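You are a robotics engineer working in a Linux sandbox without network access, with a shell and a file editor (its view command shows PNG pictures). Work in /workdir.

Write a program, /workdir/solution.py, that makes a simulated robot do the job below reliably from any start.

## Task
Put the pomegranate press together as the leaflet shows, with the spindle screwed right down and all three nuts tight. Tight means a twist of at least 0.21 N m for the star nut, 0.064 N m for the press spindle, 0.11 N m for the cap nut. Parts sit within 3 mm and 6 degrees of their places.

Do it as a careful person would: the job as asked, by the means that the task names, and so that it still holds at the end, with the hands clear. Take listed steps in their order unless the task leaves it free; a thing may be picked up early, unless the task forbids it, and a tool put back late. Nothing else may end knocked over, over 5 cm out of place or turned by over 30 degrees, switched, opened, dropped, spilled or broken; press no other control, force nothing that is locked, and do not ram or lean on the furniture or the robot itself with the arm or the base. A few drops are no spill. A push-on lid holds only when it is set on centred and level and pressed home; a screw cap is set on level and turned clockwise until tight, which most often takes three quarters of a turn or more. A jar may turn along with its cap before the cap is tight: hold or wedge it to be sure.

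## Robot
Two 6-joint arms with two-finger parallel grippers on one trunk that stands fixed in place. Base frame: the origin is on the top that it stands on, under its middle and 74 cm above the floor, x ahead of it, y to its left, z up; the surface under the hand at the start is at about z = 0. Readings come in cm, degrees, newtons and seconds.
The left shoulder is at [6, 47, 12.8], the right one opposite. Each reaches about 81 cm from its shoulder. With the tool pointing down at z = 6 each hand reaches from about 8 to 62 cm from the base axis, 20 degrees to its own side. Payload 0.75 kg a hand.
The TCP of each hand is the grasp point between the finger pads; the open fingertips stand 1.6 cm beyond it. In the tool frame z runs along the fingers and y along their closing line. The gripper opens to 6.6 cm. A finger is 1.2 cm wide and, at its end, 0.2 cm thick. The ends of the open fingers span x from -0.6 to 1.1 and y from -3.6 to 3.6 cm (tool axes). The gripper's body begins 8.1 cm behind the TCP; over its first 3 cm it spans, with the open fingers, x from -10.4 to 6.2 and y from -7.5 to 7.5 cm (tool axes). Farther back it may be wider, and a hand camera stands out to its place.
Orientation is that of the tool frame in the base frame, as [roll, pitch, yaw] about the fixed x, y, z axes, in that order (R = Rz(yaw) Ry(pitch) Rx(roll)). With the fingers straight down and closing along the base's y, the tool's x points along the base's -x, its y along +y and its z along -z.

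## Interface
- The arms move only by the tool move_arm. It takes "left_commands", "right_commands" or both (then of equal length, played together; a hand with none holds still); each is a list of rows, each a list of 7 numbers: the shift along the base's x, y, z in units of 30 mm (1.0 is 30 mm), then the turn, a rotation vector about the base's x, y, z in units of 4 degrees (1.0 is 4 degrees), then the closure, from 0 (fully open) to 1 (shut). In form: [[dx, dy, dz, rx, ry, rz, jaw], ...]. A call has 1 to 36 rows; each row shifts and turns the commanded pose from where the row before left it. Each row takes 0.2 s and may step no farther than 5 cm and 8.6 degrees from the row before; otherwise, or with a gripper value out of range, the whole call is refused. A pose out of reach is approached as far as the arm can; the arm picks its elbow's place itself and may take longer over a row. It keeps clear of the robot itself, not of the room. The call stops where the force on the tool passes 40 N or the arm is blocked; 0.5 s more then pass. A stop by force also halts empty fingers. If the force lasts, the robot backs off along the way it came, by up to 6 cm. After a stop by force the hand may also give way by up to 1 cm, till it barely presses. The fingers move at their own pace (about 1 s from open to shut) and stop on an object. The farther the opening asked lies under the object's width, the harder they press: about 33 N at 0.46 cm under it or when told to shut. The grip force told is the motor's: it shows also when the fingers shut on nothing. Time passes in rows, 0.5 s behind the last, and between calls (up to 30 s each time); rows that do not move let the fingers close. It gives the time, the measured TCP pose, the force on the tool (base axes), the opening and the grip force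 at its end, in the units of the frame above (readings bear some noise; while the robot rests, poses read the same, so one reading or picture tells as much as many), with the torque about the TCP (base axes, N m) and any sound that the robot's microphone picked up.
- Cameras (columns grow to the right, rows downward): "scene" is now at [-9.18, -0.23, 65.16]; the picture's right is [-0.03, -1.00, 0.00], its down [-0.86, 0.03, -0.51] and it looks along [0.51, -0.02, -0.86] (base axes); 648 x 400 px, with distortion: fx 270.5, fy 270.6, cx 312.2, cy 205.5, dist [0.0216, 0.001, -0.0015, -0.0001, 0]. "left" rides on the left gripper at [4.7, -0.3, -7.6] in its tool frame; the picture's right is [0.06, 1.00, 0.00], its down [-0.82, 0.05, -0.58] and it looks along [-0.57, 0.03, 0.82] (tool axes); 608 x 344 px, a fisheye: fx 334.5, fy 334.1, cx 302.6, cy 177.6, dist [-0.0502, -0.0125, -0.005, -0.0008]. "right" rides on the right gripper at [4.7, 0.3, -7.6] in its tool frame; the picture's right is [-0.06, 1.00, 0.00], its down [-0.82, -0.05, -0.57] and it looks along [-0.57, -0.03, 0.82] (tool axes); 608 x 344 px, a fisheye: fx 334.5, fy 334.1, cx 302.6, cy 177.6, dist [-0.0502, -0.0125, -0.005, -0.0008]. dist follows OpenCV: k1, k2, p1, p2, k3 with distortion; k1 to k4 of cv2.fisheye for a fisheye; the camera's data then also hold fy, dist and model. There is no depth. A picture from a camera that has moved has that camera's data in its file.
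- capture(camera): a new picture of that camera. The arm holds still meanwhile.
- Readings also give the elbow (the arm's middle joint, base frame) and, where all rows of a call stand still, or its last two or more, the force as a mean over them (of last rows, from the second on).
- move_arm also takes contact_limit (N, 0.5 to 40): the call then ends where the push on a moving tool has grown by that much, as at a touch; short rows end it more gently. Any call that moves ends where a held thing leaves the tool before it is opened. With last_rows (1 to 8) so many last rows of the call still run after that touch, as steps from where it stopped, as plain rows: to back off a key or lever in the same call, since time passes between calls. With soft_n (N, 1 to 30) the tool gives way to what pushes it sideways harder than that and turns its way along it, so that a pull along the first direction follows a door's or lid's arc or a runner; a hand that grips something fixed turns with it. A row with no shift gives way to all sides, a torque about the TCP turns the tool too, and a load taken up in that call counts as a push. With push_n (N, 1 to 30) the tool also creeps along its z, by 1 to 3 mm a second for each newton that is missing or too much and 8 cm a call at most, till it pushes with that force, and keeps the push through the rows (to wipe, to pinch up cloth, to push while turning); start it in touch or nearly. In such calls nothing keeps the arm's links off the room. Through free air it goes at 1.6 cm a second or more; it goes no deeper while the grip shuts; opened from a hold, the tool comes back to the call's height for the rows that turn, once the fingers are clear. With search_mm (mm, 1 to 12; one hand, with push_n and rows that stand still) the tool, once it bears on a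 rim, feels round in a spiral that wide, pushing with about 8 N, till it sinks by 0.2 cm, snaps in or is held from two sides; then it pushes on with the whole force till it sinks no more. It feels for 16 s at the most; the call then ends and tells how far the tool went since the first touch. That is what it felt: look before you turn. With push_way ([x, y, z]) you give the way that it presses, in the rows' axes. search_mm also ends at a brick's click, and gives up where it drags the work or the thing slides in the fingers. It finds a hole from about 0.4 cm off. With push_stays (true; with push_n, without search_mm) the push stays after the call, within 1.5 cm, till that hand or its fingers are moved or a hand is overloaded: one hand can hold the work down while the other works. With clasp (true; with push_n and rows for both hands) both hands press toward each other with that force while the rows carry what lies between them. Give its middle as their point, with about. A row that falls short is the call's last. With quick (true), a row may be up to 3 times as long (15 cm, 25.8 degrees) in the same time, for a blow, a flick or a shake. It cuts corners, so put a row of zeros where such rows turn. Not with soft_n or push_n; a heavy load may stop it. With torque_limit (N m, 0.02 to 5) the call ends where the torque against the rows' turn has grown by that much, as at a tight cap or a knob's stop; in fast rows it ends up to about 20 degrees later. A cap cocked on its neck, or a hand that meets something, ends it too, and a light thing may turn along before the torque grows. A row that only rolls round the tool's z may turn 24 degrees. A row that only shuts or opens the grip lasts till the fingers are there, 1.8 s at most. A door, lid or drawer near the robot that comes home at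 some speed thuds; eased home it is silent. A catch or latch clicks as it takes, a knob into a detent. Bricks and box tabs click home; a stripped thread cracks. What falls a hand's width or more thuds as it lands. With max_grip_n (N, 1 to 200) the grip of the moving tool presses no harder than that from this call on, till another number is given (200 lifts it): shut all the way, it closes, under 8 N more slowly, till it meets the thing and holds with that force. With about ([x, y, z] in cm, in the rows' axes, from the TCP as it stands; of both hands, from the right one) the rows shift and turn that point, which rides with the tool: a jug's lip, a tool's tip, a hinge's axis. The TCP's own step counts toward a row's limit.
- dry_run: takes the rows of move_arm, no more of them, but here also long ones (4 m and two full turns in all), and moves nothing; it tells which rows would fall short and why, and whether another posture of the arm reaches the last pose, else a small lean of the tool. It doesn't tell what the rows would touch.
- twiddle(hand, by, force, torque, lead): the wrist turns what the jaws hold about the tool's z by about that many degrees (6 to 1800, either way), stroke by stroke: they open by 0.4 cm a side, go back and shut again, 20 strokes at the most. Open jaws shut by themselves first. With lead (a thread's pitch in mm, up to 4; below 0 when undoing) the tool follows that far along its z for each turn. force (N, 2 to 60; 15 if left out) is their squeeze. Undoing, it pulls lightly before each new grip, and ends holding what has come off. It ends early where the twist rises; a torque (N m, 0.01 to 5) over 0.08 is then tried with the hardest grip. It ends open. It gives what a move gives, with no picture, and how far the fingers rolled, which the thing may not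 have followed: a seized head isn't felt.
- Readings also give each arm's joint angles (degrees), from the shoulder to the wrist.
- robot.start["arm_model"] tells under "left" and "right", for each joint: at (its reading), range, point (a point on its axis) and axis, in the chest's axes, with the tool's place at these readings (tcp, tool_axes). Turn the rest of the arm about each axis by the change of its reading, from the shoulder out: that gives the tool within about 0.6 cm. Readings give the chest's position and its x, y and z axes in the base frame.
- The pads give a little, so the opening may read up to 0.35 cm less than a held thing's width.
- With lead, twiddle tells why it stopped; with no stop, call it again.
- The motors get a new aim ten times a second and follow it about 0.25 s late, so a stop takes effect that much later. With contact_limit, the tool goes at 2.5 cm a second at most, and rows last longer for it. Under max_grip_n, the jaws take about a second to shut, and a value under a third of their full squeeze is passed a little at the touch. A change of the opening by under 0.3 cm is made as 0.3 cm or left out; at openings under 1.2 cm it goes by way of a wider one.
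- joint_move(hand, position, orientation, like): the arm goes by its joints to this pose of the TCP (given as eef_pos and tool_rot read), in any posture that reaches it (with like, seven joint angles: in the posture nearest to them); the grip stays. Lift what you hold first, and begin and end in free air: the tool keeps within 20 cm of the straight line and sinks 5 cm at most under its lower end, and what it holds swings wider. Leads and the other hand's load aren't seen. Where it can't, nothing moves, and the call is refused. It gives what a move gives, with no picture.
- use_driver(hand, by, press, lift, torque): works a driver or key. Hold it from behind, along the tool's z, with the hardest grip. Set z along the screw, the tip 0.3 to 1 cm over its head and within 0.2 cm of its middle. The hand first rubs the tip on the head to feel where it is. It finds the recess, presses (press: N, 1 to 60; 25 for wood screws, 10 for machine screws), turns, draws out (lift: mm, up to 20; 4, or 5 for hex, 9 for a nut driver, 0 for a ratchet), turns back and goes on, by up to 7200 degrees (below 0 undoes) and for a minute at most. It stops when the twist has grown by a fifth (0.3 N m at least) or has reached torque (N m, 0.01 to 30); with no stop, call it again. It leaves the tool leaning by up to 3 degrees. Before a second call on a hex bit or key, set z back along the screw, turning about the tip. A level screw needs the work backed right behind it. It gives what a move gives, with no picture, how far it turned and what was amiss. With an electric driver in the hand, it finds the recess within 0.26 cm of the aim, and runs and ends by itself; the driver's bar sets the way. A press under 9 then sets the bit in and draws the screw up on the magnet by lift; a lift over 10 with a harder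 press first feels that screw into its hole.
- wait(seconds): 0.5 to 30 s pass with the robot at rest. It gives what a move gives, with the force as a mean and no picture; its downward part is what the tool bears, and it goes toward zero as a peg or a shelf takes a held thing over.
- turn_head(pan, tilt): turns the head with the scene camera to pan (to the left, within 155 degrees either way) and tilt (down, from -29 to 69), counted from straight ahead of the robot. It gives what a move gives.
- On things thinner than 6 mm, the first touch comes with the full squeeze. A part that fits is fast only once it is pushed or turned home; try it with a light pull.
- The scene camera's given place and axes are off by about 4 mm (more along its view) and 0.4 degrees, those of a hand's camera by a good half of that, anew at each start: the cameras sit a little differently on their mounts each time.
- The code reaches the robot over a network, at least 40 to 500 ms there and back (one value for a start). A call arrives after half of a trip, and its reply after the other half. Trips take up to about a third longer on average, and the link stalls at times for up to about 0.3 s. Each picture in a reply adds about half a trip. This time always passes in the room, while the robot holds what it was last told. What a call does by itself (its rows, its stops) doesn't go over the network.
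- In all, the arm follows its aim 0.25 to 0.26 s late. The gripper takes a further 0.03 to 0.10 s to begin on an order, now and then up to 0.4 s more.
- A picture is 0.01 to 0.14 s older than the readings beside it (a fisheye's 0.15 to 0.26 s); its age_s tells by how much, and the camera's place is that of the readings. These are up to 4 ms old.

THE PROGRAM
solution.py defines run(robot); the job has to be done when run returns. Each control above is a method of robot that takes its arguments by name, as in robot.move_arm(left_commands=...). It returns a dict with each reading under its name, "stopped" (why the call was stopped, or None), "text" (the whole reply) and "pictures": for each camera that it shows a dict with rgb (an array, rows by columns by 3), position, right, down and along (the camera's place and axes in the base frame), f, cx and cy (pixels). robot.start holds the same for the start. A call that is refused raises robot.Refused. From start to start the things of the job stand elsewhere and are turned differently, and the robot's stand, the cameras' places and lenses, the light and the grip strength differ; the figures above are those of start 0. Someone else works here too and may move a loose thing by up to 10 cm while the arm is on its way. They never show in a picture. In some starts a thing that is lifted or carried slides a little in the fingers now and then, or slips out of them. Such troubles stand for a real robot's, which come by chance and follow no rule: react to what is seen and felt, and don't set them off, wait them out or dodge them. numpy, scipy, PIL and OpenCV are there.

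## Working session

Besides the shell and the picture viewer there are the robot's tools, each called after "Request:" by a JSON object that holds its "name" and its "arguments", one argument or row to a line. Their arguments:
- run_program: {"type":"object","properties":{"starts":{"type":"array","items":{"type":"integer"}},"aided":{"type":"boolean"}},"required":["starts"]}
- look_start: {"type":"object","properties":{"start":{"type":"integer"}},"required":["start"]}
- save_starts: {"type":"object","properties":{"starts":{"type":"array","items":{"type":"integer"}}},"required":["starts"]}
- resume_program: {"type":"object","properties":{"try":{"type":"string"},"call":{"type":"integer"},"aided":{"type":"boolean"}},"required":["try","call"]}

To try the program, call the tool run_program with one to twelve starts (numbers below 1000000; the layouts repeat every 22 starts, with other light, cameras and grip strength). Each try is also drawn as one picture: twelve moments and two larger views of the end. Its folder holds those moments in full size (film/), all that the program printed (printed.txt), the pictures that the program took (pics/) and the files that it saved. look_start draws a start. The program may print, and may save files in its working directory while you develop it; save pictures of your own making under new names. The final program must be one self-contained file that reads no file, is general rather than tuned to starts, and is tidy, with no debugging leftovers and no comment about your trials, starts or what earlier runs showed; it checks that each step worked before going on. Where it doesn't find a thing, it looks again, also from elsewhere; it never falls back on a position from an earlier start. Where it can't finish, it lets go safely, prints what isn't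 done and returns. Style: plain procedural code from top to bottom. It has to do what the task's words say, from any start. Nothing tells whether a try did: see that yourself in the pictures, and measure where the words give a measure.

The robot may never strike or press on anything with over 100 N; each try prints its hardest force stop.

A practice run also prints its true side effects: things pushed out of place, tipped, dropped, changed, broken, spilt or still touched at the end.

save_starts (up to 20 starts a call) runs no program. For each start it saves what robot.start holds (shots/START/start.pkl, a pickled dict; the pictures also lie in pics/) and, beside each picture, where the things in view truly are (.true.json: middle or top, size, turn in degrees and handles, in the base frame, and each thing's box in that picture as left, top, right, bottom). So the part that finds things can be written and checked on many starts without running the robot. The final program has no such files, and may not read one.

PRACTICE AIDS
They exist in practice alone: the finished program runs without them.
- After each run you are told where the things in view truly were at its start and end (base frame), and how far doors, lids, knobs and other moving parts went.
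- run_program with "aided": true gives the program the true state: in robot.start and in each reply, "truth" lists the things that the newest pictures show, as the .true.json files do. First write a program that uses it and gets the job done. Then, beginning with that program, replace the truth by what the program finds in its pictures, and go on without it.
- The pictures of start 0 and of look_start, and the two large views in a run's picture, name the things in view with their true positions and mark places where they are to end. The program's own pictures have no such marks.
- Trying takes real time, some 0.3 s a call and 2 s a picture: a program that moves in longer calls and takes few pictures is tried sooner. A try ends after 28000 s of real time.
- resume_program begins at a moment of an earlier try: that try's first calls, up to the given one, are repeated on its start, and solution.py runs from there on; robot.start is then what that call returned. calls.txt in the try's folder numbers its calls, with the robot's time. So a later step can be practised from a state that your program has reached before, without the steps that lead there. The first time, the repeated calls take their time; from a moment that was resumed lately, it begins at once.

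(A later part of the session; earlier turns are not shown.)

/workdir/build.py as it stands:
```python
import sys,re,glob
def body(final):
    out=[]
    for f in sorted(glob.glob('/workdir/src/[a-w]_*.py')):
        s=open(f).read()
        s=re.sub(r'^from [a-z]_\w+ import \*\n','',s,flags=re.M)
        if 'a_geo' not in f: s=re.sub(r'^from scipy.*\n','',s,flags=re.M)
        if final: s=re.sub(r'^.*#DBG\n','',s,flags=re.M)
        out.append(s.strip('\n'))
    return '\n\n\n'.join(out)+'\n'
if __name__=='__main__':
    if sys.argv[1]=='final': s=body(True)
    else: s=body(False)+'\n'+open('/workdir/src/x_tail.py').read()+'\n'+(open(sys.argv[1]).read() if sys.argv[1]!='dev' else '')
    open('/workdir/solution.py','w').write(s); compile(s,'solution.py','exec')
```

```bash
cd /workdir && cat src/j_take.py src/k_put.py
```

```text
from i_find import *
# ---------------------------------------------------------------- how each part is held and where it goes


def part(width, pinch, grips, seats, entry, turn=15, force=200, opening=2.0, leans=(0, 10, 20, 30, 40, -10, -20), lift=1.5,
         slack=0.0, holder="base", torque=0.0):
    """width: across the fingers; pinch: the point between the pads that does the gripping; grips: (x, y, z, azimuth) on
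    the part; seats: its places on the holder; entry: the height at which it meets its guide; turn: its symmetry;
    slack: how far over its seat it may be let go; torque: the twist that a screwed part is given."""
    return Record(width=width, pinch=np.array(pinch, float), grips=grips, seats=seats, entry=entry, turn=turn, force=force,
                  opening=min(width + opening, FULL_GAP), leans=leans, lift=lift, slack=slack, holder=holder, torque=torque)


def on_rods(z):
    return [(x, 0, z) for x in RODS]


PAN_RIM = [(*xy, 1.2, bearing(xy) + side) for xy in circle(4.56, 12)[[1, 2, 3, 4, 5, 7, 11]] for side in (-90, 90)]
SLANTS = (-45, 45, -35, 35, -55, 55, 65, -65)
PARTS = {
    "cup": part(4.72, (0.3, 0, 0.5), [(0, 0, 2.9, 0)], [(*CUP_RING, 1.4)], 1.7, force=12),
    "catcher": part(5.42, (0.3, 0, 0.7), [(0, 0, 1.9, 0)], [(*CUP_RING, 3.65)], 5.4, force=12),
    "pan": part(0.24, (0.4, 0, 1.05), PAN_RIM, [(0, 0, 6.2)], ROD_TOP, turn=360, leans=(0, 10, -10, 20)),
    "disc": part(5.44, (0.4, 0, 1.25), [(0, 0, 0.65, 0)], [(0, 0, 6.62)], 7.5, force=20, leans=(0, 8, -8)),
    "basket": part(0.23, (0.3, 0, 0.5), [(0, 2.95, 4.6, 0), (0, -2.95, 4.6, 0)], [(0, 0, 6.62)], 7.85),
    "plunger": part(1.6, (0.3, 0, 0.5), [(0, 0, 5.0, 0)], [(0, 0, 7.82)], 12.15, force=20),
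    "tube": part(1.6, (0.3, 0, 0.5), [(0, 0, 5.2, 0), (0, 0, 7.5, 0)], on_rods(6.62), ROD_TOP, lift=3.5),
    "bar": part(3.18, (0.3, 0, 0.7), [(x, 0, 1.3, 0) for x in (0, -3, 3)], [(0, 0, 15.72)], ROD_TOP, turn=180),
    "washer": part(1.6, (0.45, 0, 1.3), [(0, 0, 0.1, 0)], on_rods(17.5), ROD_TOP, opening=1.2, slack=0.5),
    "star": part(3.0, (0, 0, 0.9), [(0, 0, 1.05, 90)], on_rods(17.68), ROD_TOP, turn=60, force=20, leans=(0,), torque=0.32),
    "spindle": part(2.6, (0, 0, 0.7), [(0, 0, 5.0, 0)], [(0, 0, 13.7)], 17.5, leans=(0,), lift=3.5, torque=0.14),
    "grip": part(5.36, (0.3, 0, 1.25), [(0, 0, 0.65, 0)], [(0, 0, 19.5)], 21.9, turn=30, force=20, leans=(0, 10, 20)),
    "cap": part(2.2, (0.05, 0, 1.15), [(0, 0, 0.75, 0)], [(0, 0, 20.7)], 21.9, leans=(0,), torque=0.2),
    "lying spindle": part(2.6, (0.3, 0, 0.95), [(0, 0, 4.8, 0)], RACK_PLACES["spindle"], 3.0, turn=180, opening=1.4,
                          leans=SLANTS, lift=2.5, slack=0.3, holder="rack"),
    "lying tube": part(1.6, (0.3, 0, 1.15), [(0, 0, 5.2, 0)], on_rods(6.62), ROD_TOP, turn=180, leans=SLANTS, lift=2.5),
}
HOVER = 1.8


def set_goal(job, thing):
    """Chooses how the part is to be held and where it goes next, by how it stands now."""
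    name = ("lying " if tilt_of(world(thing)) > 45 else "") + thing.kind
    thing.spec = PARTS[name]
    thing.holder, thing.seat = job.things[thing.spec.holder], thing.spec.seats[thing.number % len(thing.spec.seats)]
    thing.depth = thing.spec.entry - thing.seat[2]


# ---------------------------------------------------------------- taking parts up


def grasp_pose(spec, grip, lean):
    """The tool's pose in the part's axes."""
    return tool_pose(grip[:3], grip[3], lean) @ pose(-spec.pinch)


def ease(arm, room, poses):
    """How comfortable a set of tool poses is: below zero if one of them is blocked or out of reach."""
    angles = [motor_angles(arm, T) for T in poses]
    if not all(within_limits(q, 1.5) for q in angles):
        return -9.0
    slack = min(np.minimum(q - JOINT_LOW, JOINT_HIGH - q).min() for q in angles)
    gap = min(clearance(room, T) for T in poses)
    return gap - 0.3 if gap < 0.3 else min(gap, 1.5) + min(slack, 15) / 15 + 0.5 - max(abs(q[3]) for q in angles) / 180


def best_of(choices):
    return max(choices, key=lambda choice: choice[0], default=(-9, None))


def pick_choices(job, arm, thing, grasp, place=None):
    """The tool's poses that take the part with this grasp, where it is or at another place."""
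    room = surroundings(job, arm, [thing], thing.spec.opening, load=False)
    poses = [(world(thing) if place is None else place) @ spin(turn) @ grasp for turn in range(0, 360, thing.spec.turn)]
    return [(ease(arm, room, [T, raised(T, 3), raised(T, 6)]), T) for T in poses if T[2, 2] < -0.3]


def seat_choices(job, arm, thing, grasp):
    """The tool's poses that have the part on its seat with this grasp."""
    ignore = [other for other in with_parts(job, thing.holder) if other.kind == "pan"] + [thing]
    room = surroundings(job, arm, ignore, thing.spec.opening, load=False)
    heights = np.linspace(1, thing.depth + HOVER, 4)
    turns = range(0, 360, thing.spec.turn if is_keyed(thing) else 15)
    poses = [thing.holder.T @ pose(thing.seat) @ spin(turn) @ grasp for turn in turns]
    return [(ease(arm, room, [raised(T, h) for h in heights]), T) for T in poses]


def is_keyed(thing):
    return thing.kind in ("pan", "bar")


def choose_grasp(job, arm, thing, place=None):
    """The tool's pose that takes the part so that it can be put on its seat."""
    spec, choices = thing.spec, []
    for rank, lean in enumerate(spec.leans):
        for order, grip in enumerate(spec.grips):
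            grasp = grasp_pose(spec, grip, lean)
            score, T = best_of(pick_choices(job, arm, thing, grasp, place))
            if score > 0:
                score = min(score, best_of(seat_choices(job, arm, thing, grasp))[0])
                choices.append((score * 0.9 ** rank * 0.99 ** order, T))
        if best_of(choices)[0] > 3 * 0.9 ** (rank + 1):
            break
    return best_of(choices)


def neighbours(job, thing):
    centre = world(thing)[:3, 3]
    return [other for other in job.things.values() if other is not thing and other.seen
            and norm(world(other)[:3, 3] - centre) < 25]


def measure_loose(job, arm, thing, radius, turns=(0,)):
    """Fits a loose part to a new picture; it counts as lost if it isn't there."""
    view, others = hand_view(job, arm), neighbours(job, thing)
    match, T = match_on_table(view, thing, thing.T, others, radius, turns)
    colour = colour_match(view, thing.kind, T, others, job.edge)
    print('  look', round(match, 2), round(colour, 2), (T - thing.T)[:3, 3], round(wrap(yaw_of(T) - yaw_of(thing.T))))  #DBG
    if match < 0.22 or match * colour < 0.05:
        thing.seen, thing.racked = False, False
        raise Trouble(f"the {thing.name} is not where it was seen")
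    thing.T = T


def look_closely(job, arm, thing, T):
    """Measures the part from a pose like the one that is to take it."""
    set_gap(job, arm, FULL_GAP)
    size = np.ptp(apply(thing.T, thing.shape.corners), axis=0).max()
    look = T @ nod(max(0, 125 - tilt_of(T @ arm.mount)))
    look = shifted(look, middle_of(thing.shape, thing.T) - apply(look @ arm.mount, (0, -1.5, 13 + 0.5 * size)))
    room = surroundings(job, arm)
    while clearance(room, look, 2) < 2 and look[2, 3] < 25:
        look = raised(look, 1) if within_limits(motor_angles(arm, raised(look, 1)), 1) else shifted(look, unit(SHOULDER[arm.side] - look[:3, 3]) + UP * 0.5)
    travel(job, arm, look)
    round_part = thing.kind in ROUND and tilt_of(thing.T) < 20
    measure_loose(job, arm, thing, 2.0, (0,) if round_part else ANY_TURN.get(thing.kind, (-10, -5, 0, 5, 10)))


def take(job, arm, thing, T):
    """Looks at the part, grips it with the tool at about this pose, and lifts it."""
    spec, grasp = thing.spec, inv(thing.T) @ T
    look_closely(job, arm, thing, T)
    score, T = best_of([(score - 0.02 * norm(rotvec(other @ inv(T))), other)
                        for score, other in pick_choices(job, arm, thing, grasp) if score > -0.1])
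    if T is None:
        raise Trouble(f"the {thing.name} can't be taken that way")
    grasp, before = inv(thing.T) @ T, thing.T
    set_gap(job, arm, spec.opening)
    top = apply(thing.T, thing.shape.corners)[:, 2].max()
    above = raised(T, max(top + 2.6 - T[2, 3], 2))
    approach(job, arm, above)
    settle(job, arm, above, tolerance=0.2)
    measure_loose(job, arm, thing, 0.8)
    T = raised(thing.T @ grasp, (before - thing.T)[2, 3] / 2)
    slide(job, arm, T, 0.5)
    settle(job, arm, T, spec.pinch, 0.12)
    measure_loose(job, arm, thing, 0.4)
    print('  at grasp', (inv(hand_pose(arm)) @ thing.T - inv(grasp))[:3, 3], miss(arm, T))  #DBG
    pinch(job, arm, thing, grasp)
    rise(job, arm, spec.lift)


def pinch(job, arm, thing, grasp):
    """Shuts the fingers, which draws the part into the middle between them."""
    spec = thing.spec
    held = inv(hand_pose(arm)) @ world(thing)
    held[1, 3] -= apply(held @ grasp, spec.pinch)[1]
    set_gap(job, arm, 0, spec.force)
    print('  gap', arm.gap, job.reply[arm.side + '_finger_force'])  #DBG
    if not max(spec.width - 0.45, 0.1) < arm.gap < spec.width + 0.45:
        set_gap(job, arm, spec.opening)
        raise Trouble(f"the fingers did not close on the {thing.name}")
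    thing.parent, thing.racked = frame(pose(spec.pinch), parent=arm.hand), False
    thing.T = pose(-spec.pinch) @ held
    arm.load, arm.load_gap = thing, arm.gap
from j_take import *
# ---------------------------------------------------------------- putting parts on


def measure_held(job, arm, view, radius):
    hold = arm.load.parent
    hold.prior, hold.sigma = hold.T, np.array([0.2, 0.1, 0.2, 1.5, 3, 3])
    match = search(view, hold, [arm.load], [], radius)
    hold.sigma = np.zeros(6)
    return match


def measure_holder(job, arm, view, holder, radius):
    holder.prior = holder.T = flat(*holder.T[:2, 3], 0, yaw_of(holder.T))
    holder.sigma = np.array([radius, radius, 0.12, 0.25, 0.25, 2 * radius])
    match = search(view, holder, with_parts(job, holder), [arm.load] if arm.load else [], radius)
    holder.sigma = np.zeros(6)
    return match


def turn_on_seat(thing):
    turn = yaw_of(inv(thing.holder.T) @ world(thing))
    return round(turn / thing.spec.turn) * thing.spec.turn if is_keyed(thing) else turn


def lined_up(arm):
    """The tool's pose that has the held part on its seat, with the least turn from how it is now."""
    thing = arm.load
    return thing.holder.T @ flat(*thing.seat, turn_on_seat(thing)) @ inv(in_hand(arm))


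def height_over(arm, T):
    """How far the held part is above the place that it has with the tool at T."""
    return -miss(arm, T, in_hand(arm)[:3, 3])[2]


def let_go(job, arm):
    thing = arm.load
    relax(job, arm)
    thing.T, thing.parent, arm.load = flat(*thing.seat, turn_on_seat(thing)), thing.holder, None
    set_gap(job, arm, thing.spec.opening - 0.8)


def wiggle(job, arm, start, end, radius, twist=0.0):
    """Goes from one pose to another while the wrist swings the held part round in a rosette."""
    point, t = in_hand(arm)[:3, 3], np.linspace(0, 1, 32)
    swing = radius * np.sin(np.pi * t) ** 0.7
    offsets = np.c_[swing * np.cos(7.5 * np.pi * t), swing * np.sin(7.5 * np.pi * t), twist * np.sin(4 * np.pi * t)]
    first, last = motor_angles(arm, start), motor_angles(arm, end)
    if first is None or last is None or abs(first[5] - last[5]) > 90:
        raise Trouble("a part's place is out of reach")
    J = np.array([-miss(arm, true_pose(arm, last), point, last + 0.1 * np.eye(6)[j])[[0, 1, 5]] for j in (3, 4, 5)]).T / 0.1
    path = np.linspace(first, last, 32)
    path[:, 3:] += np.clip(np.linalg.solve(J, offsets.T).T, -20, 20)
    follow(job, arm, list(path), free=False)


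def lower(job, arm, T, height, twist):
    """Takes the held part down to a height over its place, feeling round where it catches. False if it stays caught."""
    for radius in (0, 0.2, 0.35, 0.55):
        if radius:
            wiggle(job, arm, raised(T, height + 0.1), raised(T, height - 0.1), radius, twist * radius / 0.2)
        else:
            slide(job, arm, raised(T, height), 0.4, free=False)
        print('   down', round(height, 2), radius, round(height_over(arm, T), 2), miss(arm, T, in_hand(arm)[:3, 3])[:2], job.reply[arm.side + '_force'])  #DBG
        if height_over(arm, T) < height + 0.45:
            return True
    return False


def carry_over(job, arm, wrist=None):
    """Brings the held part over its seat, if asked with the wrist's roll near some angle."""
    thing = arm.load
    choices = [(score - (0 if wrist is None else abs(motor_angles(arm, T)[5] - wrist) / 60), T)
               for score, T in seat_choices(job, arm, thing, inv(in_hand(arm))) if score > -0.2]
    room = surroundings(job, arm)
    for _, T in sorted(choices, key=lambda choice: -choice[0])[:6]:
        if plan(arm, room, raised(T, thing.depth + HOVER), 0.9):
            return travel(job, arm, raised(T, thing.depth + HOVER))
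    raise Trouble(f"the {thing.name} can't be brought to its place")


def line_up(job, arm):
    """Brings the held part just over its guide. Gives the tool's pose with the part on its seat."""
    thing = arm.load
    for radius, height in ((0.7, 0.6), (0.25, 0.3)):
        view = hand_view(job, arm)
        held, holder = measure_held(job, arm, view, radius), measure_holder(job, arm, view, thing.holder, radius)
        print('  line up', round(held, 2), round(holder, 2), as_six(thing.parent.T), miss(arm, lined_up(arm), in_hand(arm)[:3, 3]))  #DBG
        if min(held, holder) < 0.15:
            raise Trouble(f"the {thing.name} or its place is not seen as it should be")
        T = lined_up(arm)
        if height > 0.5:
            slide(job, arm, raised(T, thing.depth + height), 0.5)
        else:
            debug_truth(job, arm)  #DBG
            settle(job, arm, raised(T, thing.depth + height), in_hand(arm)[:3, 3])
    return T


def enter(job, arm, down_to):
    """Threads the held part onto its guide and lowers it to this height over its seat. Gives the seated pose."""
    thing = arm.load
    twist = 1.2 if is_keyed(thing) else 0.0
    for _ in range(3):
        T = line_up(job, arm)
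        wiggle(job, arm, raised(T, thing.depth + 0.3), raised(T, max(thing.depth - 0.5, -0.2)), 0.12, twist)
        print('   wiggled', round(height_over(arm, T) - thing.depth, 2))  #DBG
        stages = [*np.arange(thing.depth - 0.9, down_to + 0.5, -1.6), down_to - 0.3]
        if all(lower(job, arm, T, height, twist) for height in stages):
            return T
        rise(job, arm, thing.depth + HOVER - height_over(arm, T))
    raise Trouble(f"the {thing.name} does not go into its place")


def measure_seated(job, arm, thing, view, turns=(0,)):
    """Fits the holder and a part on it to a picture. Gives the match and how far the part is off its seat."""
    thing.parent = None
    measure_holder(job, arm, view, thing.holder, 0.4)
    turn = 0 if thing.kind in ROUND else 10
    thing.parent, thing.prior, thing.sigma = thing.holder, thing.T, np.array([0.1, 0.1, 0.4, 1, 1, turn])
    match = search(view, thing, [thing], neighbours(job, thing), 0.5, turns)
    thing.sigma = np.zeros(6)
    return match, thing.T[:3, 3] - thing.seat


def check_seated(job, arm, thing):
    seated = thing.T
    match, off = measure_seated(job, arm, thing, hand_view(job, arm), ANY_TURN.get(thing.kind, (0,)))
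    print('  seated', round(match, 2), off, round(tilt_of(thing.T), 1), truly(job, thing))  #DBG
    thing.T = flat(*thing.seat, yaw_of(seated if is_keyed(thing) else thing.T))


def put_on(job, arm):
    thing = arm.load
    carry_over(job, arm)
    enter(job, arm, thing.spec.slack)
    let_go(job, arm)
    rise(job, arm, 3)
    check_seated(job, arm, thing)


def key_on(job, arm):
    """Lowers the grip onto the spindle's square and turns it there till it drops over it."""
    thing = arm.load
    carry_over(job, arm, wrist=-60)
    T = enter(job, arm, 1.35)
    for _ in range(14):
        if height_over(arm, T) < 0.85:
            break
        turned_on = T @ in_hand(arm) @ spin(-12) @ inv(in_hand(arm))
        wiggle(job, arm, raised(T, 0.8), raised(turned_on, 0.7), 0.12)
        T = turned_on
        print('   keying', round(height_over(arm, T), 2), round(miss(arm, T)[5], 1), job.reply[arm.side + '_ft_torque'][2])  #DBG
    T = lined_up(arm)
    if not lower(job, arm, T, -0.3, 1.5):
        raise Trouble("the grip does not go over the square")
    let_go(job, arm)
    rise(job, arm, 3)
    check_seated(job, arm, thing)


# ---------------------------------------------------------------- screwing

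STROKE = 150.0


def twist_of(job, arm):
    """The torque against screwing in."""
    return -float(np.dot(job.reply[arm.side + "_ft_torque"], hand_pose(arm)[:3, 2]))


def bear_down(job, arm, depth):
    follow(job, arm, [motor_angles(arm, raised(hand_pose(arm), -depth))], free=False)


def regrip(job, arm, thing, grasp):
    """Opens the fingers, turns them back and centres them on the part. Gives its height over its seat."""
    set_gap(job, arm, thing.spec.width + 1.1)
    relax(job, arm)
    roll(job, arm, -60 * int((arm.q[5] + STROKE + 10) / 60))
    match, off = measure_seated(job, arm, thing, hand_view(job, arm), ANY_TURN.get(thing.kind, (0,)))
    print('   regrip', round(match, 2), off, truly(job, thing))  #DBG
    thing.T = flat(*thing.seat[:2], thing.seat[2] + off[2], yaw_of(thing.T))
    T = world(thing) @ spin(yaw_of(inv(world(thing)) @ hand_pose(arm) @ inv(grasp))) @ grasp
    settle(job, arm, T, thing.spec.pinch, 0.1)
    return off[2]


def tighten(job, arm, torque):
    """Turns on in small steps, bearing down so that the base stays put. True once the torque is reached."""
    set_gap(job, arm, 0)
    bear_down(job, arm, 0.8)
    log = []  #DBG
    while arm.q[5] < STROKE + 10 and twist_of(job, arm) < torque:
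        roll(job, arm, 3)
        log.append((round(arm.q[5], 1), round(twist_of(job, arm), 2)))  #DBG
    print('   tighten', np.array(log).T, job.reply[arm.side + '_force'], job.reply.get('sound'))  #DBG
    return twist_of(job, arm) >= torque


def screw_on(job, arm):
    thing, spec = arm.load, arm.load.spec
    carry_over(job, arm, wrist=-STROKE + 15)
    T = line_up(job, arm)
    wiggle(job, arm, raised(T, thing.depth + 0.3), raised(T, thing.depth - 0.6), 0.12)
    print('   wiggled', round(height_over(arm, T) - thing.depth, 2))  #DBG
    wiggle(job, arm, raised(T, thing.depth - 0.8), raised(T, thing.depth - 1.1), 0.2)
    print('   wiggled', round(height_over(arm, T) - thing.depth, 2))  #DBG
    roll(job, arm, STROKE - arm.q[5], 12)
    height = height_over(arm, T)
    print('   first stroke', round(height - thing.depth, 2), twist_of(job, arm), job.reply[arm.side + '_force'])  #DBG
    if height > thing.depth - 0.2:
        raise Trouble(f"the {thing.name} does not take the thread")
    thing.T, thing.parent, arm.load = flat(*thing.seat[:2], thing.seat[2] + height, turn_on_seat(thing)), thing.holder, None
    grasp = grasp_pose(spec, spec.grips[0], 0)
    near_end = False
    for _ in range(40):
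        regrip(job, arm, thing, grasp)
        if not near_end:
            set_gap(job, arm, 0, 12)
            bear_down(job, arm, 0.3)
            near_end = not roll(job, arm, STROKE - arm.q[5], torque_limit=0.08)
            print('   stroke', round(arm.q[5]), arm.gap, twist_of(job, arm), job.reply[arm.side + '_force'], job.reply['stopped'])  #DBG
        if near_end and tighten(job, arm, spec.torque):
            break
        near_end = near_end and twist_of(job, arm) > 0.08
    else:
        raise Trouble(f"the {thing.name} does not get tight")
    relax(job, arm)
    set_gap(job, arm, spec.opening)
    rise(job, arm, 3)
    check_seated(job, arm, thing)
```

```bash
cd /workdir && cat src/l_move.py src/m_run.py src/x_tail.py; cat rp.py
```

```text
from k_put import *
# ---------------------------------------------------------------- moving things on the table


def free_places(job, things, places, margin):
    """Those of the places (moves of the things) that keep this far from all else, with the room that is left."""
    others = [other for other in job.things.values() if other.seen and not any(other is thing for thing in things)
              and not any(other is arm.load for arm in job.arms.values())]
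    posts = np.array(ROBOT_POSTS + job.clutter + [post for other in others for post in posts_of(other)])
    own = np.array([post for thing in things for post in posts_of(thing)])
    found = []
    for move in places:
        xy = apply(move, own[:, :3] * (1, 1, 0))[:, :2]
        gap = (norm(xy[:, None] - posts[:, :2]) - posts[:, 2] - own[:, 2:3]).min()
        gap = min(gap, (xy[:, 1] - own[:, 2]).min() - job.edge)
        if gap > margin:
            found.append((gap, move))
    return found


def table_places(job, thing, arms):
    """Free places on the table for the part, those that suit these arms best first."""
    rest = LOOKS[thing.kind].rest if "lying " + thing.kind in PARTS and thing.spec is not PARTS[thing.kind] else np.eye(4)
    model = frame(rest, shape=thing.shape)
    turns = range(0, 360, 30) if thing.spec.turn > 90 else (0,)
    moves = [flat(x, y, 0, turn) for x in np.arange(10, 46, 1.5) for y in np.arange(-48, 19, 1.5) for turn in turns]
    strain = lambda T: max(abs(norm((T[:3, 3] - SHOULDER[arm.side])[:2]) - 36) - 3 * (arm.side == "left") for arm in arms)
    thing.seen = False
    places = free_places(job, [model], [move for move in moves if strain(move) < 22], 1.5)
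    thing.seen = True
    places = [move @ rest for gap, move in sorted(places, key=lambda place: strain(place[1]) - 2.5 * min(place[0], 4))]
    return places[:12] + places[12:300:7]


def put_choice(job, arm, thing, grasp, place):
    """The best way to stand the part at a place with this grasp: (ease, the part's pose)."""
    room = surroundings(job, arm, [thing], thing.spec.opening, load=False)
    poses = [place @ spin(turn) for turn in range(0, 360, 30 if thing.spec.turn < 90 else 360)]
    return best_of([(ease(arm, room, [raised(T @ grasp, h) for h in (0, 3, 7)]), T) for T in poses])


def choose_handover(job, giver, thing):
    """A pose for the giver to take the part, and a place on the table from which the right arm can put it on."""
    spec, taker = thing.spec, job.arms["right"]
    leans = spec.leans if tilt_of(thing.T) < 45 else (90, -90, 70, -70, 50, -50)
    picks = [(*best_of(pick_choices(job, giver, thing, grasp_pose(spec, grip, lean))), rank)
             for rank, lean in enumerate(leans) for grip in spec.grips]
    picks = sorted([(score * 0.9 ** rank, T) for score, T, rank in picks if score > 0], key=lambda pick: -pick[0])[:12]
    choices = []
    for place in table_places(job, thing, [giver, taker]) if picks else []:
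        ways = [(min(score, put), T, there) for score, T in picks
                for put, there in [put_choice(job, giver, thing, inv(thing.T) @ T, place)]]
        score, T, there = best_of(ways)
        if score > 0:
            choices.append((min(score, choose_grasp(job, taker, thing, there)[0]), (T, there)))
            if choices[-1][0] > 1.7:
                break
    return best_of(choices)


def set_down(job, arm, place):
    """Stands the held part on the table at this pose and lets go of it."""
    thing = arm.load
    travel(job, arm, raised(place @ inv(in_hand(arm)), 4))
    measure_held(job, arm, hand_view(job, arm), 0.6)
    goal = place @ inv(in_hand(arm))
    settle(job, arm, raised(goal, 1.2), tolerance=0.3)
    slide(job, arm, raised(goal, -0.35), 0.3, free=False)
    relax(job, arm)
    thing.T, thing.parent, arm.load = shifted(place, (world(thing) - place)[:3, 3] * (1, 1, 0)), None, None
    set_gap(job, arm, thing.spec.opening)
    rise(job, arm, 3)


def base_strain(T):
    """By how much a base at T is too far off for the right arm to screw its parts on."""
    away = norm(apply(T, [(RODS[0], 0, 0), (RODS[1], 0, 0), (0, 0, 0)])[:, :2] - SHOULDER["right"][:2])
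    return (away - (51.5, 51.5, 48.5)).max()


def choose_drag(job, arm):
    """A pose for the tool on a rod, and a move that brings the base within easy reach."""
    base = job.things["base"]
    centre, spec = pose(base.T[:3, 3]), PARTS["tube"]
    moves = [centre @ flat(x, y, 0, turn) @ inv(centre) for x, y, _ in lattice((-10, 4), (-10, 4), (0, 0), 1) for turn in range(-20, 21, 10)]
    moves = [move for move in moves if base_strain(move @ base.T) < -0.7]
    cost = lambda move: norm(apply(move, base.T[:3, 3]) - base.T[:3, 3]) + abs(yaw_of(move)) / 4
    moves = sorted(free_places(job, with_parts(job, base), moves, 0.0), key=lambda place: cost(place[1]) - 2 * min(place[0], 2.5))
    room, far = surroundings(job, arm, gap=2.6), surroundings(job, arm, with_parts(job, base), 2.6)
    rod = min(RODS, key=lambda x: norm(apply(base.T, (x, 0, 0)) - SHOULDER[arm.side]))
    for _, move in moves[:5]:
        poses = [(base.T @ grasp_pose(spec, (rod, 0, z, azimuth), lean), z)
                 for z, lean in ((9.5, 35), (9.5, -35), (11, 20), (13, 0)) for azimuth in range(0, 360, 15)]
        pull = unit(apply(move, apply(base.T, (rod, 0, 0))) - apply(base.T, (rod, 0, 0)))
        choices = [(min(ease(arm, room, [raised(T, h) for h in (0, 4, 22 - z)]), ease(arm, far, [move @ T])), T, z) for T, z in poses]
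        _, T = best_of([(score + abs(T[:3, 1] @ pull) - 0.2 * z, T) for score, T, z in choices if score > 0])
        if T is not None:
            return T, move
    raise Trouble("the base can't be brought within reach")


def draw_base_near(job, arm):
    """Slides the base by one of its rods where it stands too far off."""
    base = job.things["base"]
    for _ in range(3):
        if base_strain(base.T) < 0:
            return
        T, move = choose_drag(job, arm)
        grasp = inv(base.T) @ T
        set_gap(job, arm, 2.6)
        travel(job, arm, raised(T, 22 - T[2, 3]))
        measure_holder(job, arm, hand_view(job, arm), base, 0.7)
        T = base.T @ grasp
        slide(job, arm, T, 0.6)
        settle(job, arm, T, tolerance=0.15)
        set_gap(job, arm, 0)
        slide(job, arm, move @ T, 0.2)
        set_gap(job, arm, 2.6)
        base.T = hand_pose(arm) @ inv(grasp)
        rise(job, arm, 22 - T[2, 3])
        print('  dragged', as_six(move @ T @ inv(grasp))[[0, 1, 5]], end=' ')  #DBG
        match = follow_base(job, hand_view(job, arm), 2.5, range(-20, 21, 4))
        print(round(match, 2), as_six(base.T)[[0, 1, 5]], base_strain(base.T))  #DBG
        if match < 0.25:
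            raise Trouble("the base is not where it was drawn")
from l_move import *
# ---------------------------------------------------------------- the job

STEPS = ["cup", "catcher", "pan", "disc", "basket", "plunger", "tube 1", "tube 2", "bar", "washer 1", "washer 2",
         "star 1", "star 2", "spindle", "grip", "cap"]


def new_thing(name):
    kind = name.split()[0]
    thing = frame(flat(WALL, 0), shape=SHAPES[kind])
    vars(thing).update(name=name, kind=kind, number=int(name.endswith("2")), seen=False, racked=kind in ("tube", "washer"),
                       not_at=[], done=False)
    return thing


def new_job(robot):
    return Record(robot=robot, reply=robot.start, arms={side: new_arm(robot.start, side) for side in SHOULDER},
                  things={name: new_thing(name) for name in ["base", "leaflet", "rack"] + STEPS},
                  clutter=[(35, 0, 70, ROD_TOP)], head_shift=np.zeros(3), edge=0.0)


def look_round(job):
    """Takes both arms out of the way and finds what is on the table."""
    for arm in job.arms.values():
        park(job, arm)
    for pan in (-30, 20, 0):
        if pan == 0 or not all(job.things[kind].seen for kind in LARGE):
            view = head_view(job, pan)
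            survey(job, view)
    print('  survey', job.scores, [name for name, thing in job.things.items() if not thing.seen])  #DBG
    return view


def get_ready(job):
    """Finds everything, and calibrates the right arm and the head's camera on the base."""
    base, right = job.things["base"], job.arms["right"]
    for arm in job.arms.values():
        if not arm.aim_known:
            regain_aim(job, arm)
        park(job, arm)
    view = head_view(job)
    survey(job, view)
    if not all(job.things[kind].seen for kind in ("base", "leaflet", "rack")):
        view = look_round(job)
    if not base.seen:
        raise Trouble("the base is not to be seen")
    print('  survey', job.scores, [name for name, thing in job.things.items() if not thing.seen])  #DBG
    calibrate_mount(job, right)
    before = base.T
    calibrate_arm(job, right, base, 7)
    shift = (base.T - before)[:3, 3] * (1, 1, 0)
    if norm(shift) < 2.5:
        job.head_shift += shift
        for other in [view.camera] + [thing for thing in job.things.values() if thing is not base and thing.seen]:
            other.T = shifted(other.T, shift)
    sweep(job, [job.things[name] for name in STEPS], 5)
    map_clutter(job, view)


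def find(job, thing):
    """Looks for a part that has not been seen yet, or was not where it had been."""
    if thing.kind != "spindle":
        look_round(job)
    sweep(job, [thing], 20)
    if not thing.seen:
        thing.not_at.clear()
        raise Trouble(f"the {thing.name} is not to be found")
    look_round(job)


def fetch(job, thing):
    """Gets the part into the right hand, if need be by way of a better place on the table."""
    right, left = job.arms["right"], job.arms["left"]
    if not thing.seen:
        find(job, thing)
    set_goal(job, thing)
    score, T = choose_grasp(job, right, thing)
    print('  grasp', round(score, 2))  #DBG
    if score < 0.6:
        park(job, right)
        giver = left if thing.T[1, 3] > -10 else right
        if not giver.calibrated:
            calibrate_mount(job, giver)
            calibrate_arm(job, giver, thing, 5)
        better, way = choose_handover(job, giver, thing)
        print('  handover', giver.side, round(better, 2), way and way[1][:2, 3])  #DBG
        if better > max(score, 0):
            take(job, giver, thing, way[0])
            set_down(job, giver, way[1])
            park(job, left)
            score, T = choose_grasp(job, right, thing)
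    if score <= 0:
        raise Trouble(f"the {thing.name} can't be taken")
    take(job, right, thing, T)


def fit_part(job, thing):
    arm = job.arms["right"]
    if thing.name == "tube 1":
        draw_base_near(job, arm)
    fetch(job, thing)
    if thing.holder is not job.things["base"]:
        put_on(job, arm)
        thing.T, thing.parent = world(thing), None
        mark(job, 'stood')  #DBG
        fetch(job, thing)
    if thing.spec.torque:
        screw_on(job, arm)
    elif thing.kind == "grip":
        key_on(job, arm)
    else:
        put_on(job, arm)
    thing.done = True


def free_hands(job):
    """Stands whatever is still held on the table, and takes the hands away."""
    for arm in job.arms.values():
        if arm.load is not None:
            rise(job, arm, 3)
            for place in table_places(job, arm.load, [arm]):
                score, place = put_choice(job, arm, arm.load, inv(in_hand(arm)), place)
                if score > 1:
                    set_down(job, arm, place)
                    break
        elif arm.jaw == 1:
            set_gap(job, arm, min(arm.gap + 1.2, FULL_GAP))
        park(job, arm)


def keep_trying(job, step, *arguments):
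    """Does a step, and after trouble begins it afresh. False if it does not work."""
    for attempt in range(6):
        try:
            if attempt:
                free_hands(job)
                look_round(job)
            step(job, *arguments)
            return True
        except Trouble as trouble:
            print(f"Trouble: {trouble}.")
    return False


def run(robot):
    job = new_job(robot)
    if keep_trying(job, get_ready):
        mark(job, 'ready')  #DBG
        for name in STEPS:
            if not keep_trying(job, fit_part, job.things[name]):
                break
            mark(job, name)  #DBG
    keep_trying(job, free_hands)
    left_over = [name for name in STEPS if not job.things[name].done]
    print("Not fitted: " + ", ".join(left_over) + "." if left_over else "The press is put together.")
import pickle, os, sys, time, numpy as np
np.set_printoptions(precision=2,suppress=True,linewidth=250)
NAMES={'press base':'base','juice cup':'cup','seed catcher':'catcher','juice pan':'pan','drain disc':'disc','press basket':'basket','press plunger':'plunger','spacer tube':'tube','crossbar':'bar','washer':'washer','star nut':'star','press spindle':'spindle','hand grip':'grip','cap nut':'cap'}
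def truth_pose(o):
    k=NAMES[o['name']]; c=np.array(o['centre']); T=flat(*c,o['yaw'])@pose(R=rot((o['tilt'],0,0)))
    return T@pose((0,{'base':3.4,'pan':1.58}.get(k,0),-o['size'][2]/2))
def truth_things(truth):
    out={}
    for o in truth or []:
        if o['name'] in NAMES:
            k=NAMES[o['name']]; n=k
            if k in('tube','washer','star'): n=k+(' 2' if k+' 1' in out else ' 1')
            out[n]=truth_pose(o)
    return out
class Spy:
    "records calls and pictures"
    def __init__(s,robot): s.r=robot; s.start=robot.start; s.Refused=robot.Refused; s.log=[]; s.n=0; s.last=robot.start; s.truth=robot.start.get('truth'); s.known=truth_things(s.truth); s.job=None; os.makedirs('shots',exist_ok=True)
    def __getattr__(s,name):
        def call(**kw):
            r=getattr(s.r,name)(**kw)
            if 'time' in r and 'left_eef_pos' in r: s.last=r
            for c,p in (r.get('pictures') or {}).items():
                s.truth=r.get('truth'); s.known.update(truth_things(s.truth)); p=dict(p); p['rgb']=cv2.imencode('.jpg',p['rgb'],[1,97,cv2.IMWRITE_JPEG_SAMPLING_FACTOR,0x111111])[1]
                pickle.dump(dict(cam=c,pic=p,truth=r.get('truth'),call=len(s.log)+1,job=frozen(s.job),state={k:v for k,v in s.last.items() if k not in('pictures','text','truth')}),open(f'shots/{s.n:03d}.pkl','wb')); s.n+=1; SHOT[0]=s.n-1
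            s.log.append((name,kw,{k:v for k,v in r.items() if k not in('pictures','truth')}))
            extra=[l for l in r.get('text','').split('\n') if any(w in l for w in ('sound','heard','thud','crack','click'))] if name!='capture' else []
            if (r.get('stopped') and 'torque_limit' not in kw) or extra: print('  !!',len(s.log),name,r.get('stopped'),extra)
            return r
        return call
    def save(s,**extra): pickle.dump(dict(log=s.log,**extra),open('data.pkl','wb'))
SHOT=[0]
def frozen(job):
    if job is None: return None
    r,rep=job.robot,job.reply; job.robot=None; job.reply={k:v for k,v in rep.items() if k not in('pictures','truth')}
    for t in job.things.values(): t.shape=None
    b=pickle.dumps(job); job.robot,job.reply=r,rep
    for t in job.things.values(): t.shape=SHAPES[t.kind]
    return b
def thaw(b,robot=None):
    job=pickle.loads(b); job.robot=robot
    for t in job.things.values():
        t.shape=SHAPES[t.kind]
        if hasattr(t,'spec'): t.spec=PARTS[('lying ' if t.spec.leans[0]==SLANTS[0] else '')+t.kind]
    if robot is not None: robot.job=job
    return job
def mark(job,name):
    open(f'state_{name}.pkl','wb').write(frozen(job)); print(f'== {name} call {len(job.robot.log)} shot {SHOT[0]} t={job.reply.get("time")}',flush=True)
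def restore(robot,run,name): return thaw(open(f'/workdir/runs/{run}/state_{name}.pkl','rb').read(),robot)

_search=search
def draw(view,bodies,solids,tag):
    if not view.lens.fisheye: return
    im=cv2.resize((255*(view.rgb[:,:,::-1]/255.)**.75).astype(np.uint8),None,fx=1.5,fy=1.5,interpolation=cv2.INTER_CUBIC) if not hasattr(view,'im') else view.im
    for b in bodies:
        e=visible_edges(view,b,list(bodies)+list(solids))
        if not len(e.index): continue
        find_edges(e,2); w=edge_errors(e,1.0)[2]
        for p,ww in zip(e.pixels,w): cv2.circle(im,tuple(np.round(((p+.5)*1.5-.5)*16).astype(int)),16,(0,255,0) if ww>.15 else (255,0,255),-1,cv2.LINE_AA,4)
    if not hasattr(view,'im'): view.no=SHOT[0]; view.tag=''
    view.im=im; view.tag+=tag+' '; o=im[::-1,::-1].copy(); cv2.putText(o,f'{view.no} {view.tag}',(4,16),0,.6,(0,255,255),1)
    os.makedirs('fits',exist_ok=True); cv2.imwrite(f'fits/{view.no:03d}.jpg',o,[1,85])
def search(view,body,bodies,solids,*a,**k):
    m=_search(view,body,bodies,solids,*a,**k); draw(view,bodies,solids,f"{getattr(bodies[0],'name','')} {m:.2f}"); return m
def nearest_true(job,th):
    T=truth_things(job.robot.truth); B=job.robot.known.get('base'); est=inv(job.things['base'].T)@world(th)
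    c=[inv(B)@P for n,P in T.items() if n.split()[0]==th.kind and B is not None]
    return (min(c,key=lambda P:norm(P[:3,3]-est[:3,3])) if c else None),est
def truly(job,th):
    P,est=nearest_true(job,th); B=job.robot.known.get('base')
    return '' if P is None else f'| true {P[:3,3]} tilt {tilt_of(P):.0f} yaw {yaw_of(P):.0f} base {as_six(B)[[0,1,5]].round(1)}'
def debug_truth(job,arm):
    th=arm.load; P,est=nearest_true(job,th)
    if P is not None:
        mid=(0,0,th.shape.corners[:,2].max()/2)
        print('  est-true (mid)',apply(est,mid)-apply(P,mid),'tilt',round(tilt_of(est),1),round(tilt_of(P),1))
_new_job=new_job; _run=run
def new_job(robot):
    job=_new_job(robot)
    if isinstance(robot,Spy): robot.job=job
    return job
def logged(f,robot):
    "runs f with prints going to log.txt; only a digest is printed"
    import io,contextlib,traceback
    robot=Spy(robot)
    with open('log.txt','w',buffering=1) as out, contextlib.redirect_stdout(out):
        try: f(robot)
        except Exception: print('CRASH',traceback.format_exc()[-900:])
    robot.save(); L=open('log.txt').read().split('\n'); last=[l for l in L if l.startswith('==')][-1:]
    print(last,[l[:70] for l in L if l.startswith(('Trouble','CRASH','Not','The'))][:8])
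def run(robot): logged(_run,robot)
import sys,pickle,glob
exec(open('/workdir/build.py').read().split("if __name__")[0])
exec(body(False)); exec(open('/workdir/src/x_tail.py').read())
def rdir(n): return glob.glob(f'/workdir/runs/{n:03d}_*' if isinstance(n,int) else f'/workdir/runs/{n[0]:03d}_start{n[1]}')[0]
def load(n): return pickle.load(open(rdir(n)+'/data.pkl','rb'))
def state(n,name): return thaw(open(rdir(n)+f'/state_{name}.pkl','rb').read())
def shot(n,i):
    "job (as it was when the picture was taken), view and record of a recorded picture"
    s=pickle.load(open(rdir(n)+f'/shots/{i:03d}.pkl','rb')); p=s['pic']; p['rgb']=cv2.imdecode(p['rgb'],1); job=thaw(s['job'])
    job.robot=Record(capture=lambda camera:{'pictures':{camera:p}},truth=s['truth'],known=truth_things(s['truth']))
    v=make_view(p,frame(shifted(camera_pose(p),job.head_shift))) if s['cam']=='scene' else hand_view(job,job.arms[s['cam']])
    return job,v,s
from mt import mont
def over(view,bodies,solids=(),sc=1.5,crop=False,tag=''):
    im=cv2.resize((255*(view.rgb[:,:,::-1]/255.)**.75).astype(np.uint8),None,fx=sc,fy=sc,interpolation=cv2.INTER_CUBIC); P=[]
    for b in bodies:
        e=visible_edges(view,b,list(bodies)+list(solids))
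        if not len(e.index): continue
        find_edges(e,2); w=edge_errors(e,1.0)[2]; P.append((e.pixels+.5)*sc-.5)
        for p,ww in zip(P[-1],w): cv2.circle(im,tuple(np.round(p*16).astype(int)),16,(0,255,0) if ww>.15 else (255,0,255),-1,cv2.LINE_AA,4)
    if crop and P:
        P=np.vstack(P); a=np.maximum(P.min(0)-25,0).astype(int); b=(P.max(0)+25).astype(int); im=im[a[1]:b[1],a[0]:b[0]]
    im=im[::-1,::-1].copy() if view.lens.fisheye else im
    cv2.putText(im,str(tag),(4,16),0,.6,(0,255,255),1); return im
def dimfit(sights,P,Sg,reaches=(4,3,2,2,1.5)):
    "bodies with .make(P) are rebuilt; frames with sigma are free"
    keys=list(Sg); P0=dict(P); free=[]
    for view,bodies,_ in sights:
        for f in chain(view.camera)+[g for b in bodies for g in chain(b)]:
            if f.sigma.any() and not any(f is g for g in free): free.append(f)
    allb={id(b):b for _,bs,os_ in sights for b in bs+os_ if hasattr(b,'make')}
    sigma=np.r_[np.maximum(np.concatenate([f.sigma for f in free]),1e-5),[Sg[k] for k in keys]]
    for reach in reaches:
      for tol in reach*np.array([.6,.4]):
        made={}
        for b in allb.values():
            if b.make not in made: made[b.make]=[b.make(P)]+[b.make({**P,k:P[k]+.01}) for k in keys]
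            b.shape=made[b.make][0]
        H=np.diag(sigma**-2.); pull=H@np.r_[np.concatenate([as_six(inv(f.prior)@f.T) for f in free]),[P[k]-P0[k] for k in keys]]
        for view,bodies,others in sights:
            for b in bodies:
                e=visible_edges(view,b,bodies+others)
                if not len(e.index): continue
                find_edges(e,reach); placed,err,w,g=edge_errors(e,tol); J=edge_jacobian(e,placed,g,free); K=np.zeros((len(err),len(keys)))
                if hasattr(b,'make'):
                    T=world(b); eye=apply(inv(T),world(view.camera)[:3,3])
                    for j,sh in enumerate(made[b.make][1:]): K[:,j]=(((edges_seen_from(sh,eye)[0][e.index]-e.points)@T[:3,:3].T)*g).sum(1)/.01
                J=np.c_[J,K]; W=J.T*w/tol**2; H+=W@J; pull+=W@err
        st=np.linalg.solve(H,-pull)
        for i,f in enumerate(free): f.T=f.T@from_six(st[6*i:6*i+6])
        for j,k in enumerate(keys): P[k]+=st[6*len(free)+j]
    sd=np.sqrt(np.diag(np.linalg.inv(H)))[6*len(free):]
    print({k:f'{P[k]:.3f}~{s:.3f}' for k,s in zip(keys,sd)})
search=_search
```

```bash
cd /workdir && cat t4.py | head -60; cat tr.py; grep -n "press spindle" v/truth.txt | head -30
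```

```text
from rp import *
import rp,tr,time,sys

def data(k): return load((18 if k<11 else 19,44+k))
def truth_all(k):
    d=data(k); objs={}
    for o in tr.things(k)+[o for s in d['shots'] for o in s['truth']]: objs[(o['name'],tuple(np.round(np.array(o['centre'])/1.5)))]=o
    L=[]
    for o in objs.values():
        if not any(o['name']==p['name'] and norm(np.array(o['centre'])-p['centre'])<1 for p in L): L.append(o)
    T=truth_things(L)
    a,b=T['tube 1'],T['tube 2']
    if (b-a)[:3,3]@a[:3,0]<0: a=b
    T['rack']=flat(*a[:2,3],0,yaw_of(a))@pose((10.5,0,0))
    for o in L:
        if o['name']=='press spindle': T['spindle']=pose(o['centre'])
    return T
def views(k): return [make_view(s['pic'],frame(camera_pose(s['pic']))) for s in data(k)['shots']]
def offline(k,i=0):
    d=pickle.load(open(f'shots/{k}/start.pkl','rb')); v=views(k)[i]
    job=new_job(Record(start=d)); last=data(k)['log'][-2][2]
    for h,a in job.arms.items(): a.q=inverse(h,read_pose(last,h)); a.hand.T=hand_pose(a)
    survey(job,v); return job,v
if __name__=='__main__':
  t0=time.time(); ims=[]
  for k in eval(sys.argv[1]):
    job,v=offline(k,int(sys.argv[2]) if len(sys.argv)>2 else 0); T=truth_all(k); sh=(T['base']-job.things['base'].T)[:2,3]; E=[]; bad=[]
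    for n,th in job.things.items():
        tru=[X for m,X in T.items() if m.split()[0]==th.kind]
        if not th.seen: bad.append(n+' unseen'); continue
        if n=='leaflet': bad.append(as_six(th.T)[[0,1,5]].round().astype(int).tolist())
        if n=='cap' and not tru: bad.append('cap?')
        if not tru or th.kind=='washer': continue
        mid=middle_of(th.shape,th.T) if th.kind=='spindle' else th.T[:3,3]
        e,X=min(((norm(mid[:2]+sh-X[:2,3]),X) for X in tru),key=lambda a:a[0]); E.append(e)
        if e>1.5 or (th.kind in('base','pan','rack','bar') and abs(wrap(yaw_of(th.T)-yaw_of(X),180 if th.kind=='bar' else 360))>6): bad.append(f'{n} {e:.1f} at {mid[:2].round()}')
    print(k,'err',np.percentile(E,[50,85]),bad,len(job.clutter),round(job.edge),{k:round(float(v),2) for k,v in job.scores.items() if v<.27})
    im=over(v,[t for t in job.things.values() if t.seen],sc=1.4,tag=k)
    for x,y,r,top in job.clutter: cv2.circle(im,tuple((pixels_of(v,np.array([x,y,0.]))*1.4).astype(int)),2,(255,255,0) if top<5 else (255,0,0) if top<10 else (0,0,255),-1)
    cv2.imwrite(f'v/det{k}.png',im)
    open(f"v/job{k}.pkl","wb").write(frozen(job))
  print(time.time()-t0)
import json,sys
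def things(s):
    t={}
    for c in ('scene','left','right'):
        for o in json.load(open(f'shots/{s}/pics/000_{c}.true.json'))['things']:
            t[(o['name'],tuple(o['centre']))]=o
    return list(t.values())
if __name__=='__main__':
  for n in ['press spindle','press base']:
    print(n)
    for s in range(40):
        for o in things(s):
            if o['name']==n: print(s,o['centre'],o['yaw'],o['tilt'],o['foot_top_z'],end=' | ')
        if s%2: print()
10:    press spindle [45.8, -38.2, 1.3] [2.6, 2.6, 8.2] 1.0 90 [-0.3, 2.9]
27:    press spindle [50.5, -45.6, 1.4] [2.6, 2.6, 8.2] 2.0 92 [-0.1, 2.8]
45:    press spindle [49.2, -46.9, 1.3] [2.6, 2.6, 8.2] -19.0 90 [0.0, 2.6]
62:    press spindle [63.5, -28.9, 1.3] [2.6, 2.6, 8.2] 54.0 90 [0.0, 2.6]
78:    press spindle [56.6, -45.1, 1.3] [2.6, 2.6, 8.2] -55.0 90 [0.0, 2.6]
96:    press spindle [53.0, -31.6, 1.3] [2.6, 2.6, 8.2] 144.0 90 [-0.3, 2.9]
112:    press spindle [54.9, -39.5, 1.3] [2.6, 2.6, 8.2] -81.0 90 [0.0, 2.6]
129:    press spindle [55.7, -35.4, 1.3] [2.6, 2.6, 8.2] -59.0 90 [0.0, 2.6]
146:    press spindle [49.9, -35.1, 1.3] [2.6, 2.6, 8.2] -173.0 90 [0.0, 2.6]
163:    press spindle [50.7, -41.0, 2.1] [2.6, 2.6, 8.2] -94.0 90 [0.8, 3.4]
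181:    press spindle [46.5, -40.0, 4.9] [2.6, 2.6, 8.2] -90.0 0 [0.8, 9.0]
198:    press spindle [65.3, -25.8, 1.3] [2.6, 2.6, 8.2] 54.0 90 [0.0, 2.6]
214:    press spindle [44.6, -34.9, 2.1] [2.6, 2.6, 8.2] 152.0 90 [0.8, 3.4]
231:    press spindle [60.7, -38.1, 1.3] [2.6, 2.6, 8.2] 119.0 90 [0.0, 2.6]
249:    press spindle [52.3, -35.4, 1.3] [2.6, 2.6, 8.2] 46.0 90 [-0.6, 3.1]
265:    press spindle [41.4, -35.0, 4.9] [2.6, 2.6, 8.2] -90.0 0 [0.8, 9.0]
282:    press spindle [52.9, -29.9, 1.3] [2.6, 2.6, 8.2] -44.0 92 [-0.7, 3.3]
299:    press spindle [49.6, -40.7, 4.9] [2.6, 2.6, 8.2] -96.0 0 [0.8, 9.0]
316:    press spindle [61.0, -32.8, 1.3] [2.6, 2.6, 8.2] -10.0 90 [0.0, 2.6]
333:    press spindle [47.6, -29.8, 1.3] [2.6, 2.6, 8.2] -119.0 90 [0.0, 2.6]
350:    press spindle [60.0, -32.7, 1.3] [2.6, 2.6, 8.2] -177.0 90 [0.0, 2.6]
367:    press spindle [49.2, -46.8, 1.3] [2.6, 2.6, 8.2] 93.0 90 [0.0, 2.6]
384:    press spindle [45.8, -38.2, 1.3] [2.6, 2.6, 8.2] 1.0 90 [-0.3, 2.9]
401:    press spindle [50.5, -45.6, 1.4] [2.6, 2.6, 8.2] 2.0 92 [-0.1, 2.8]
```

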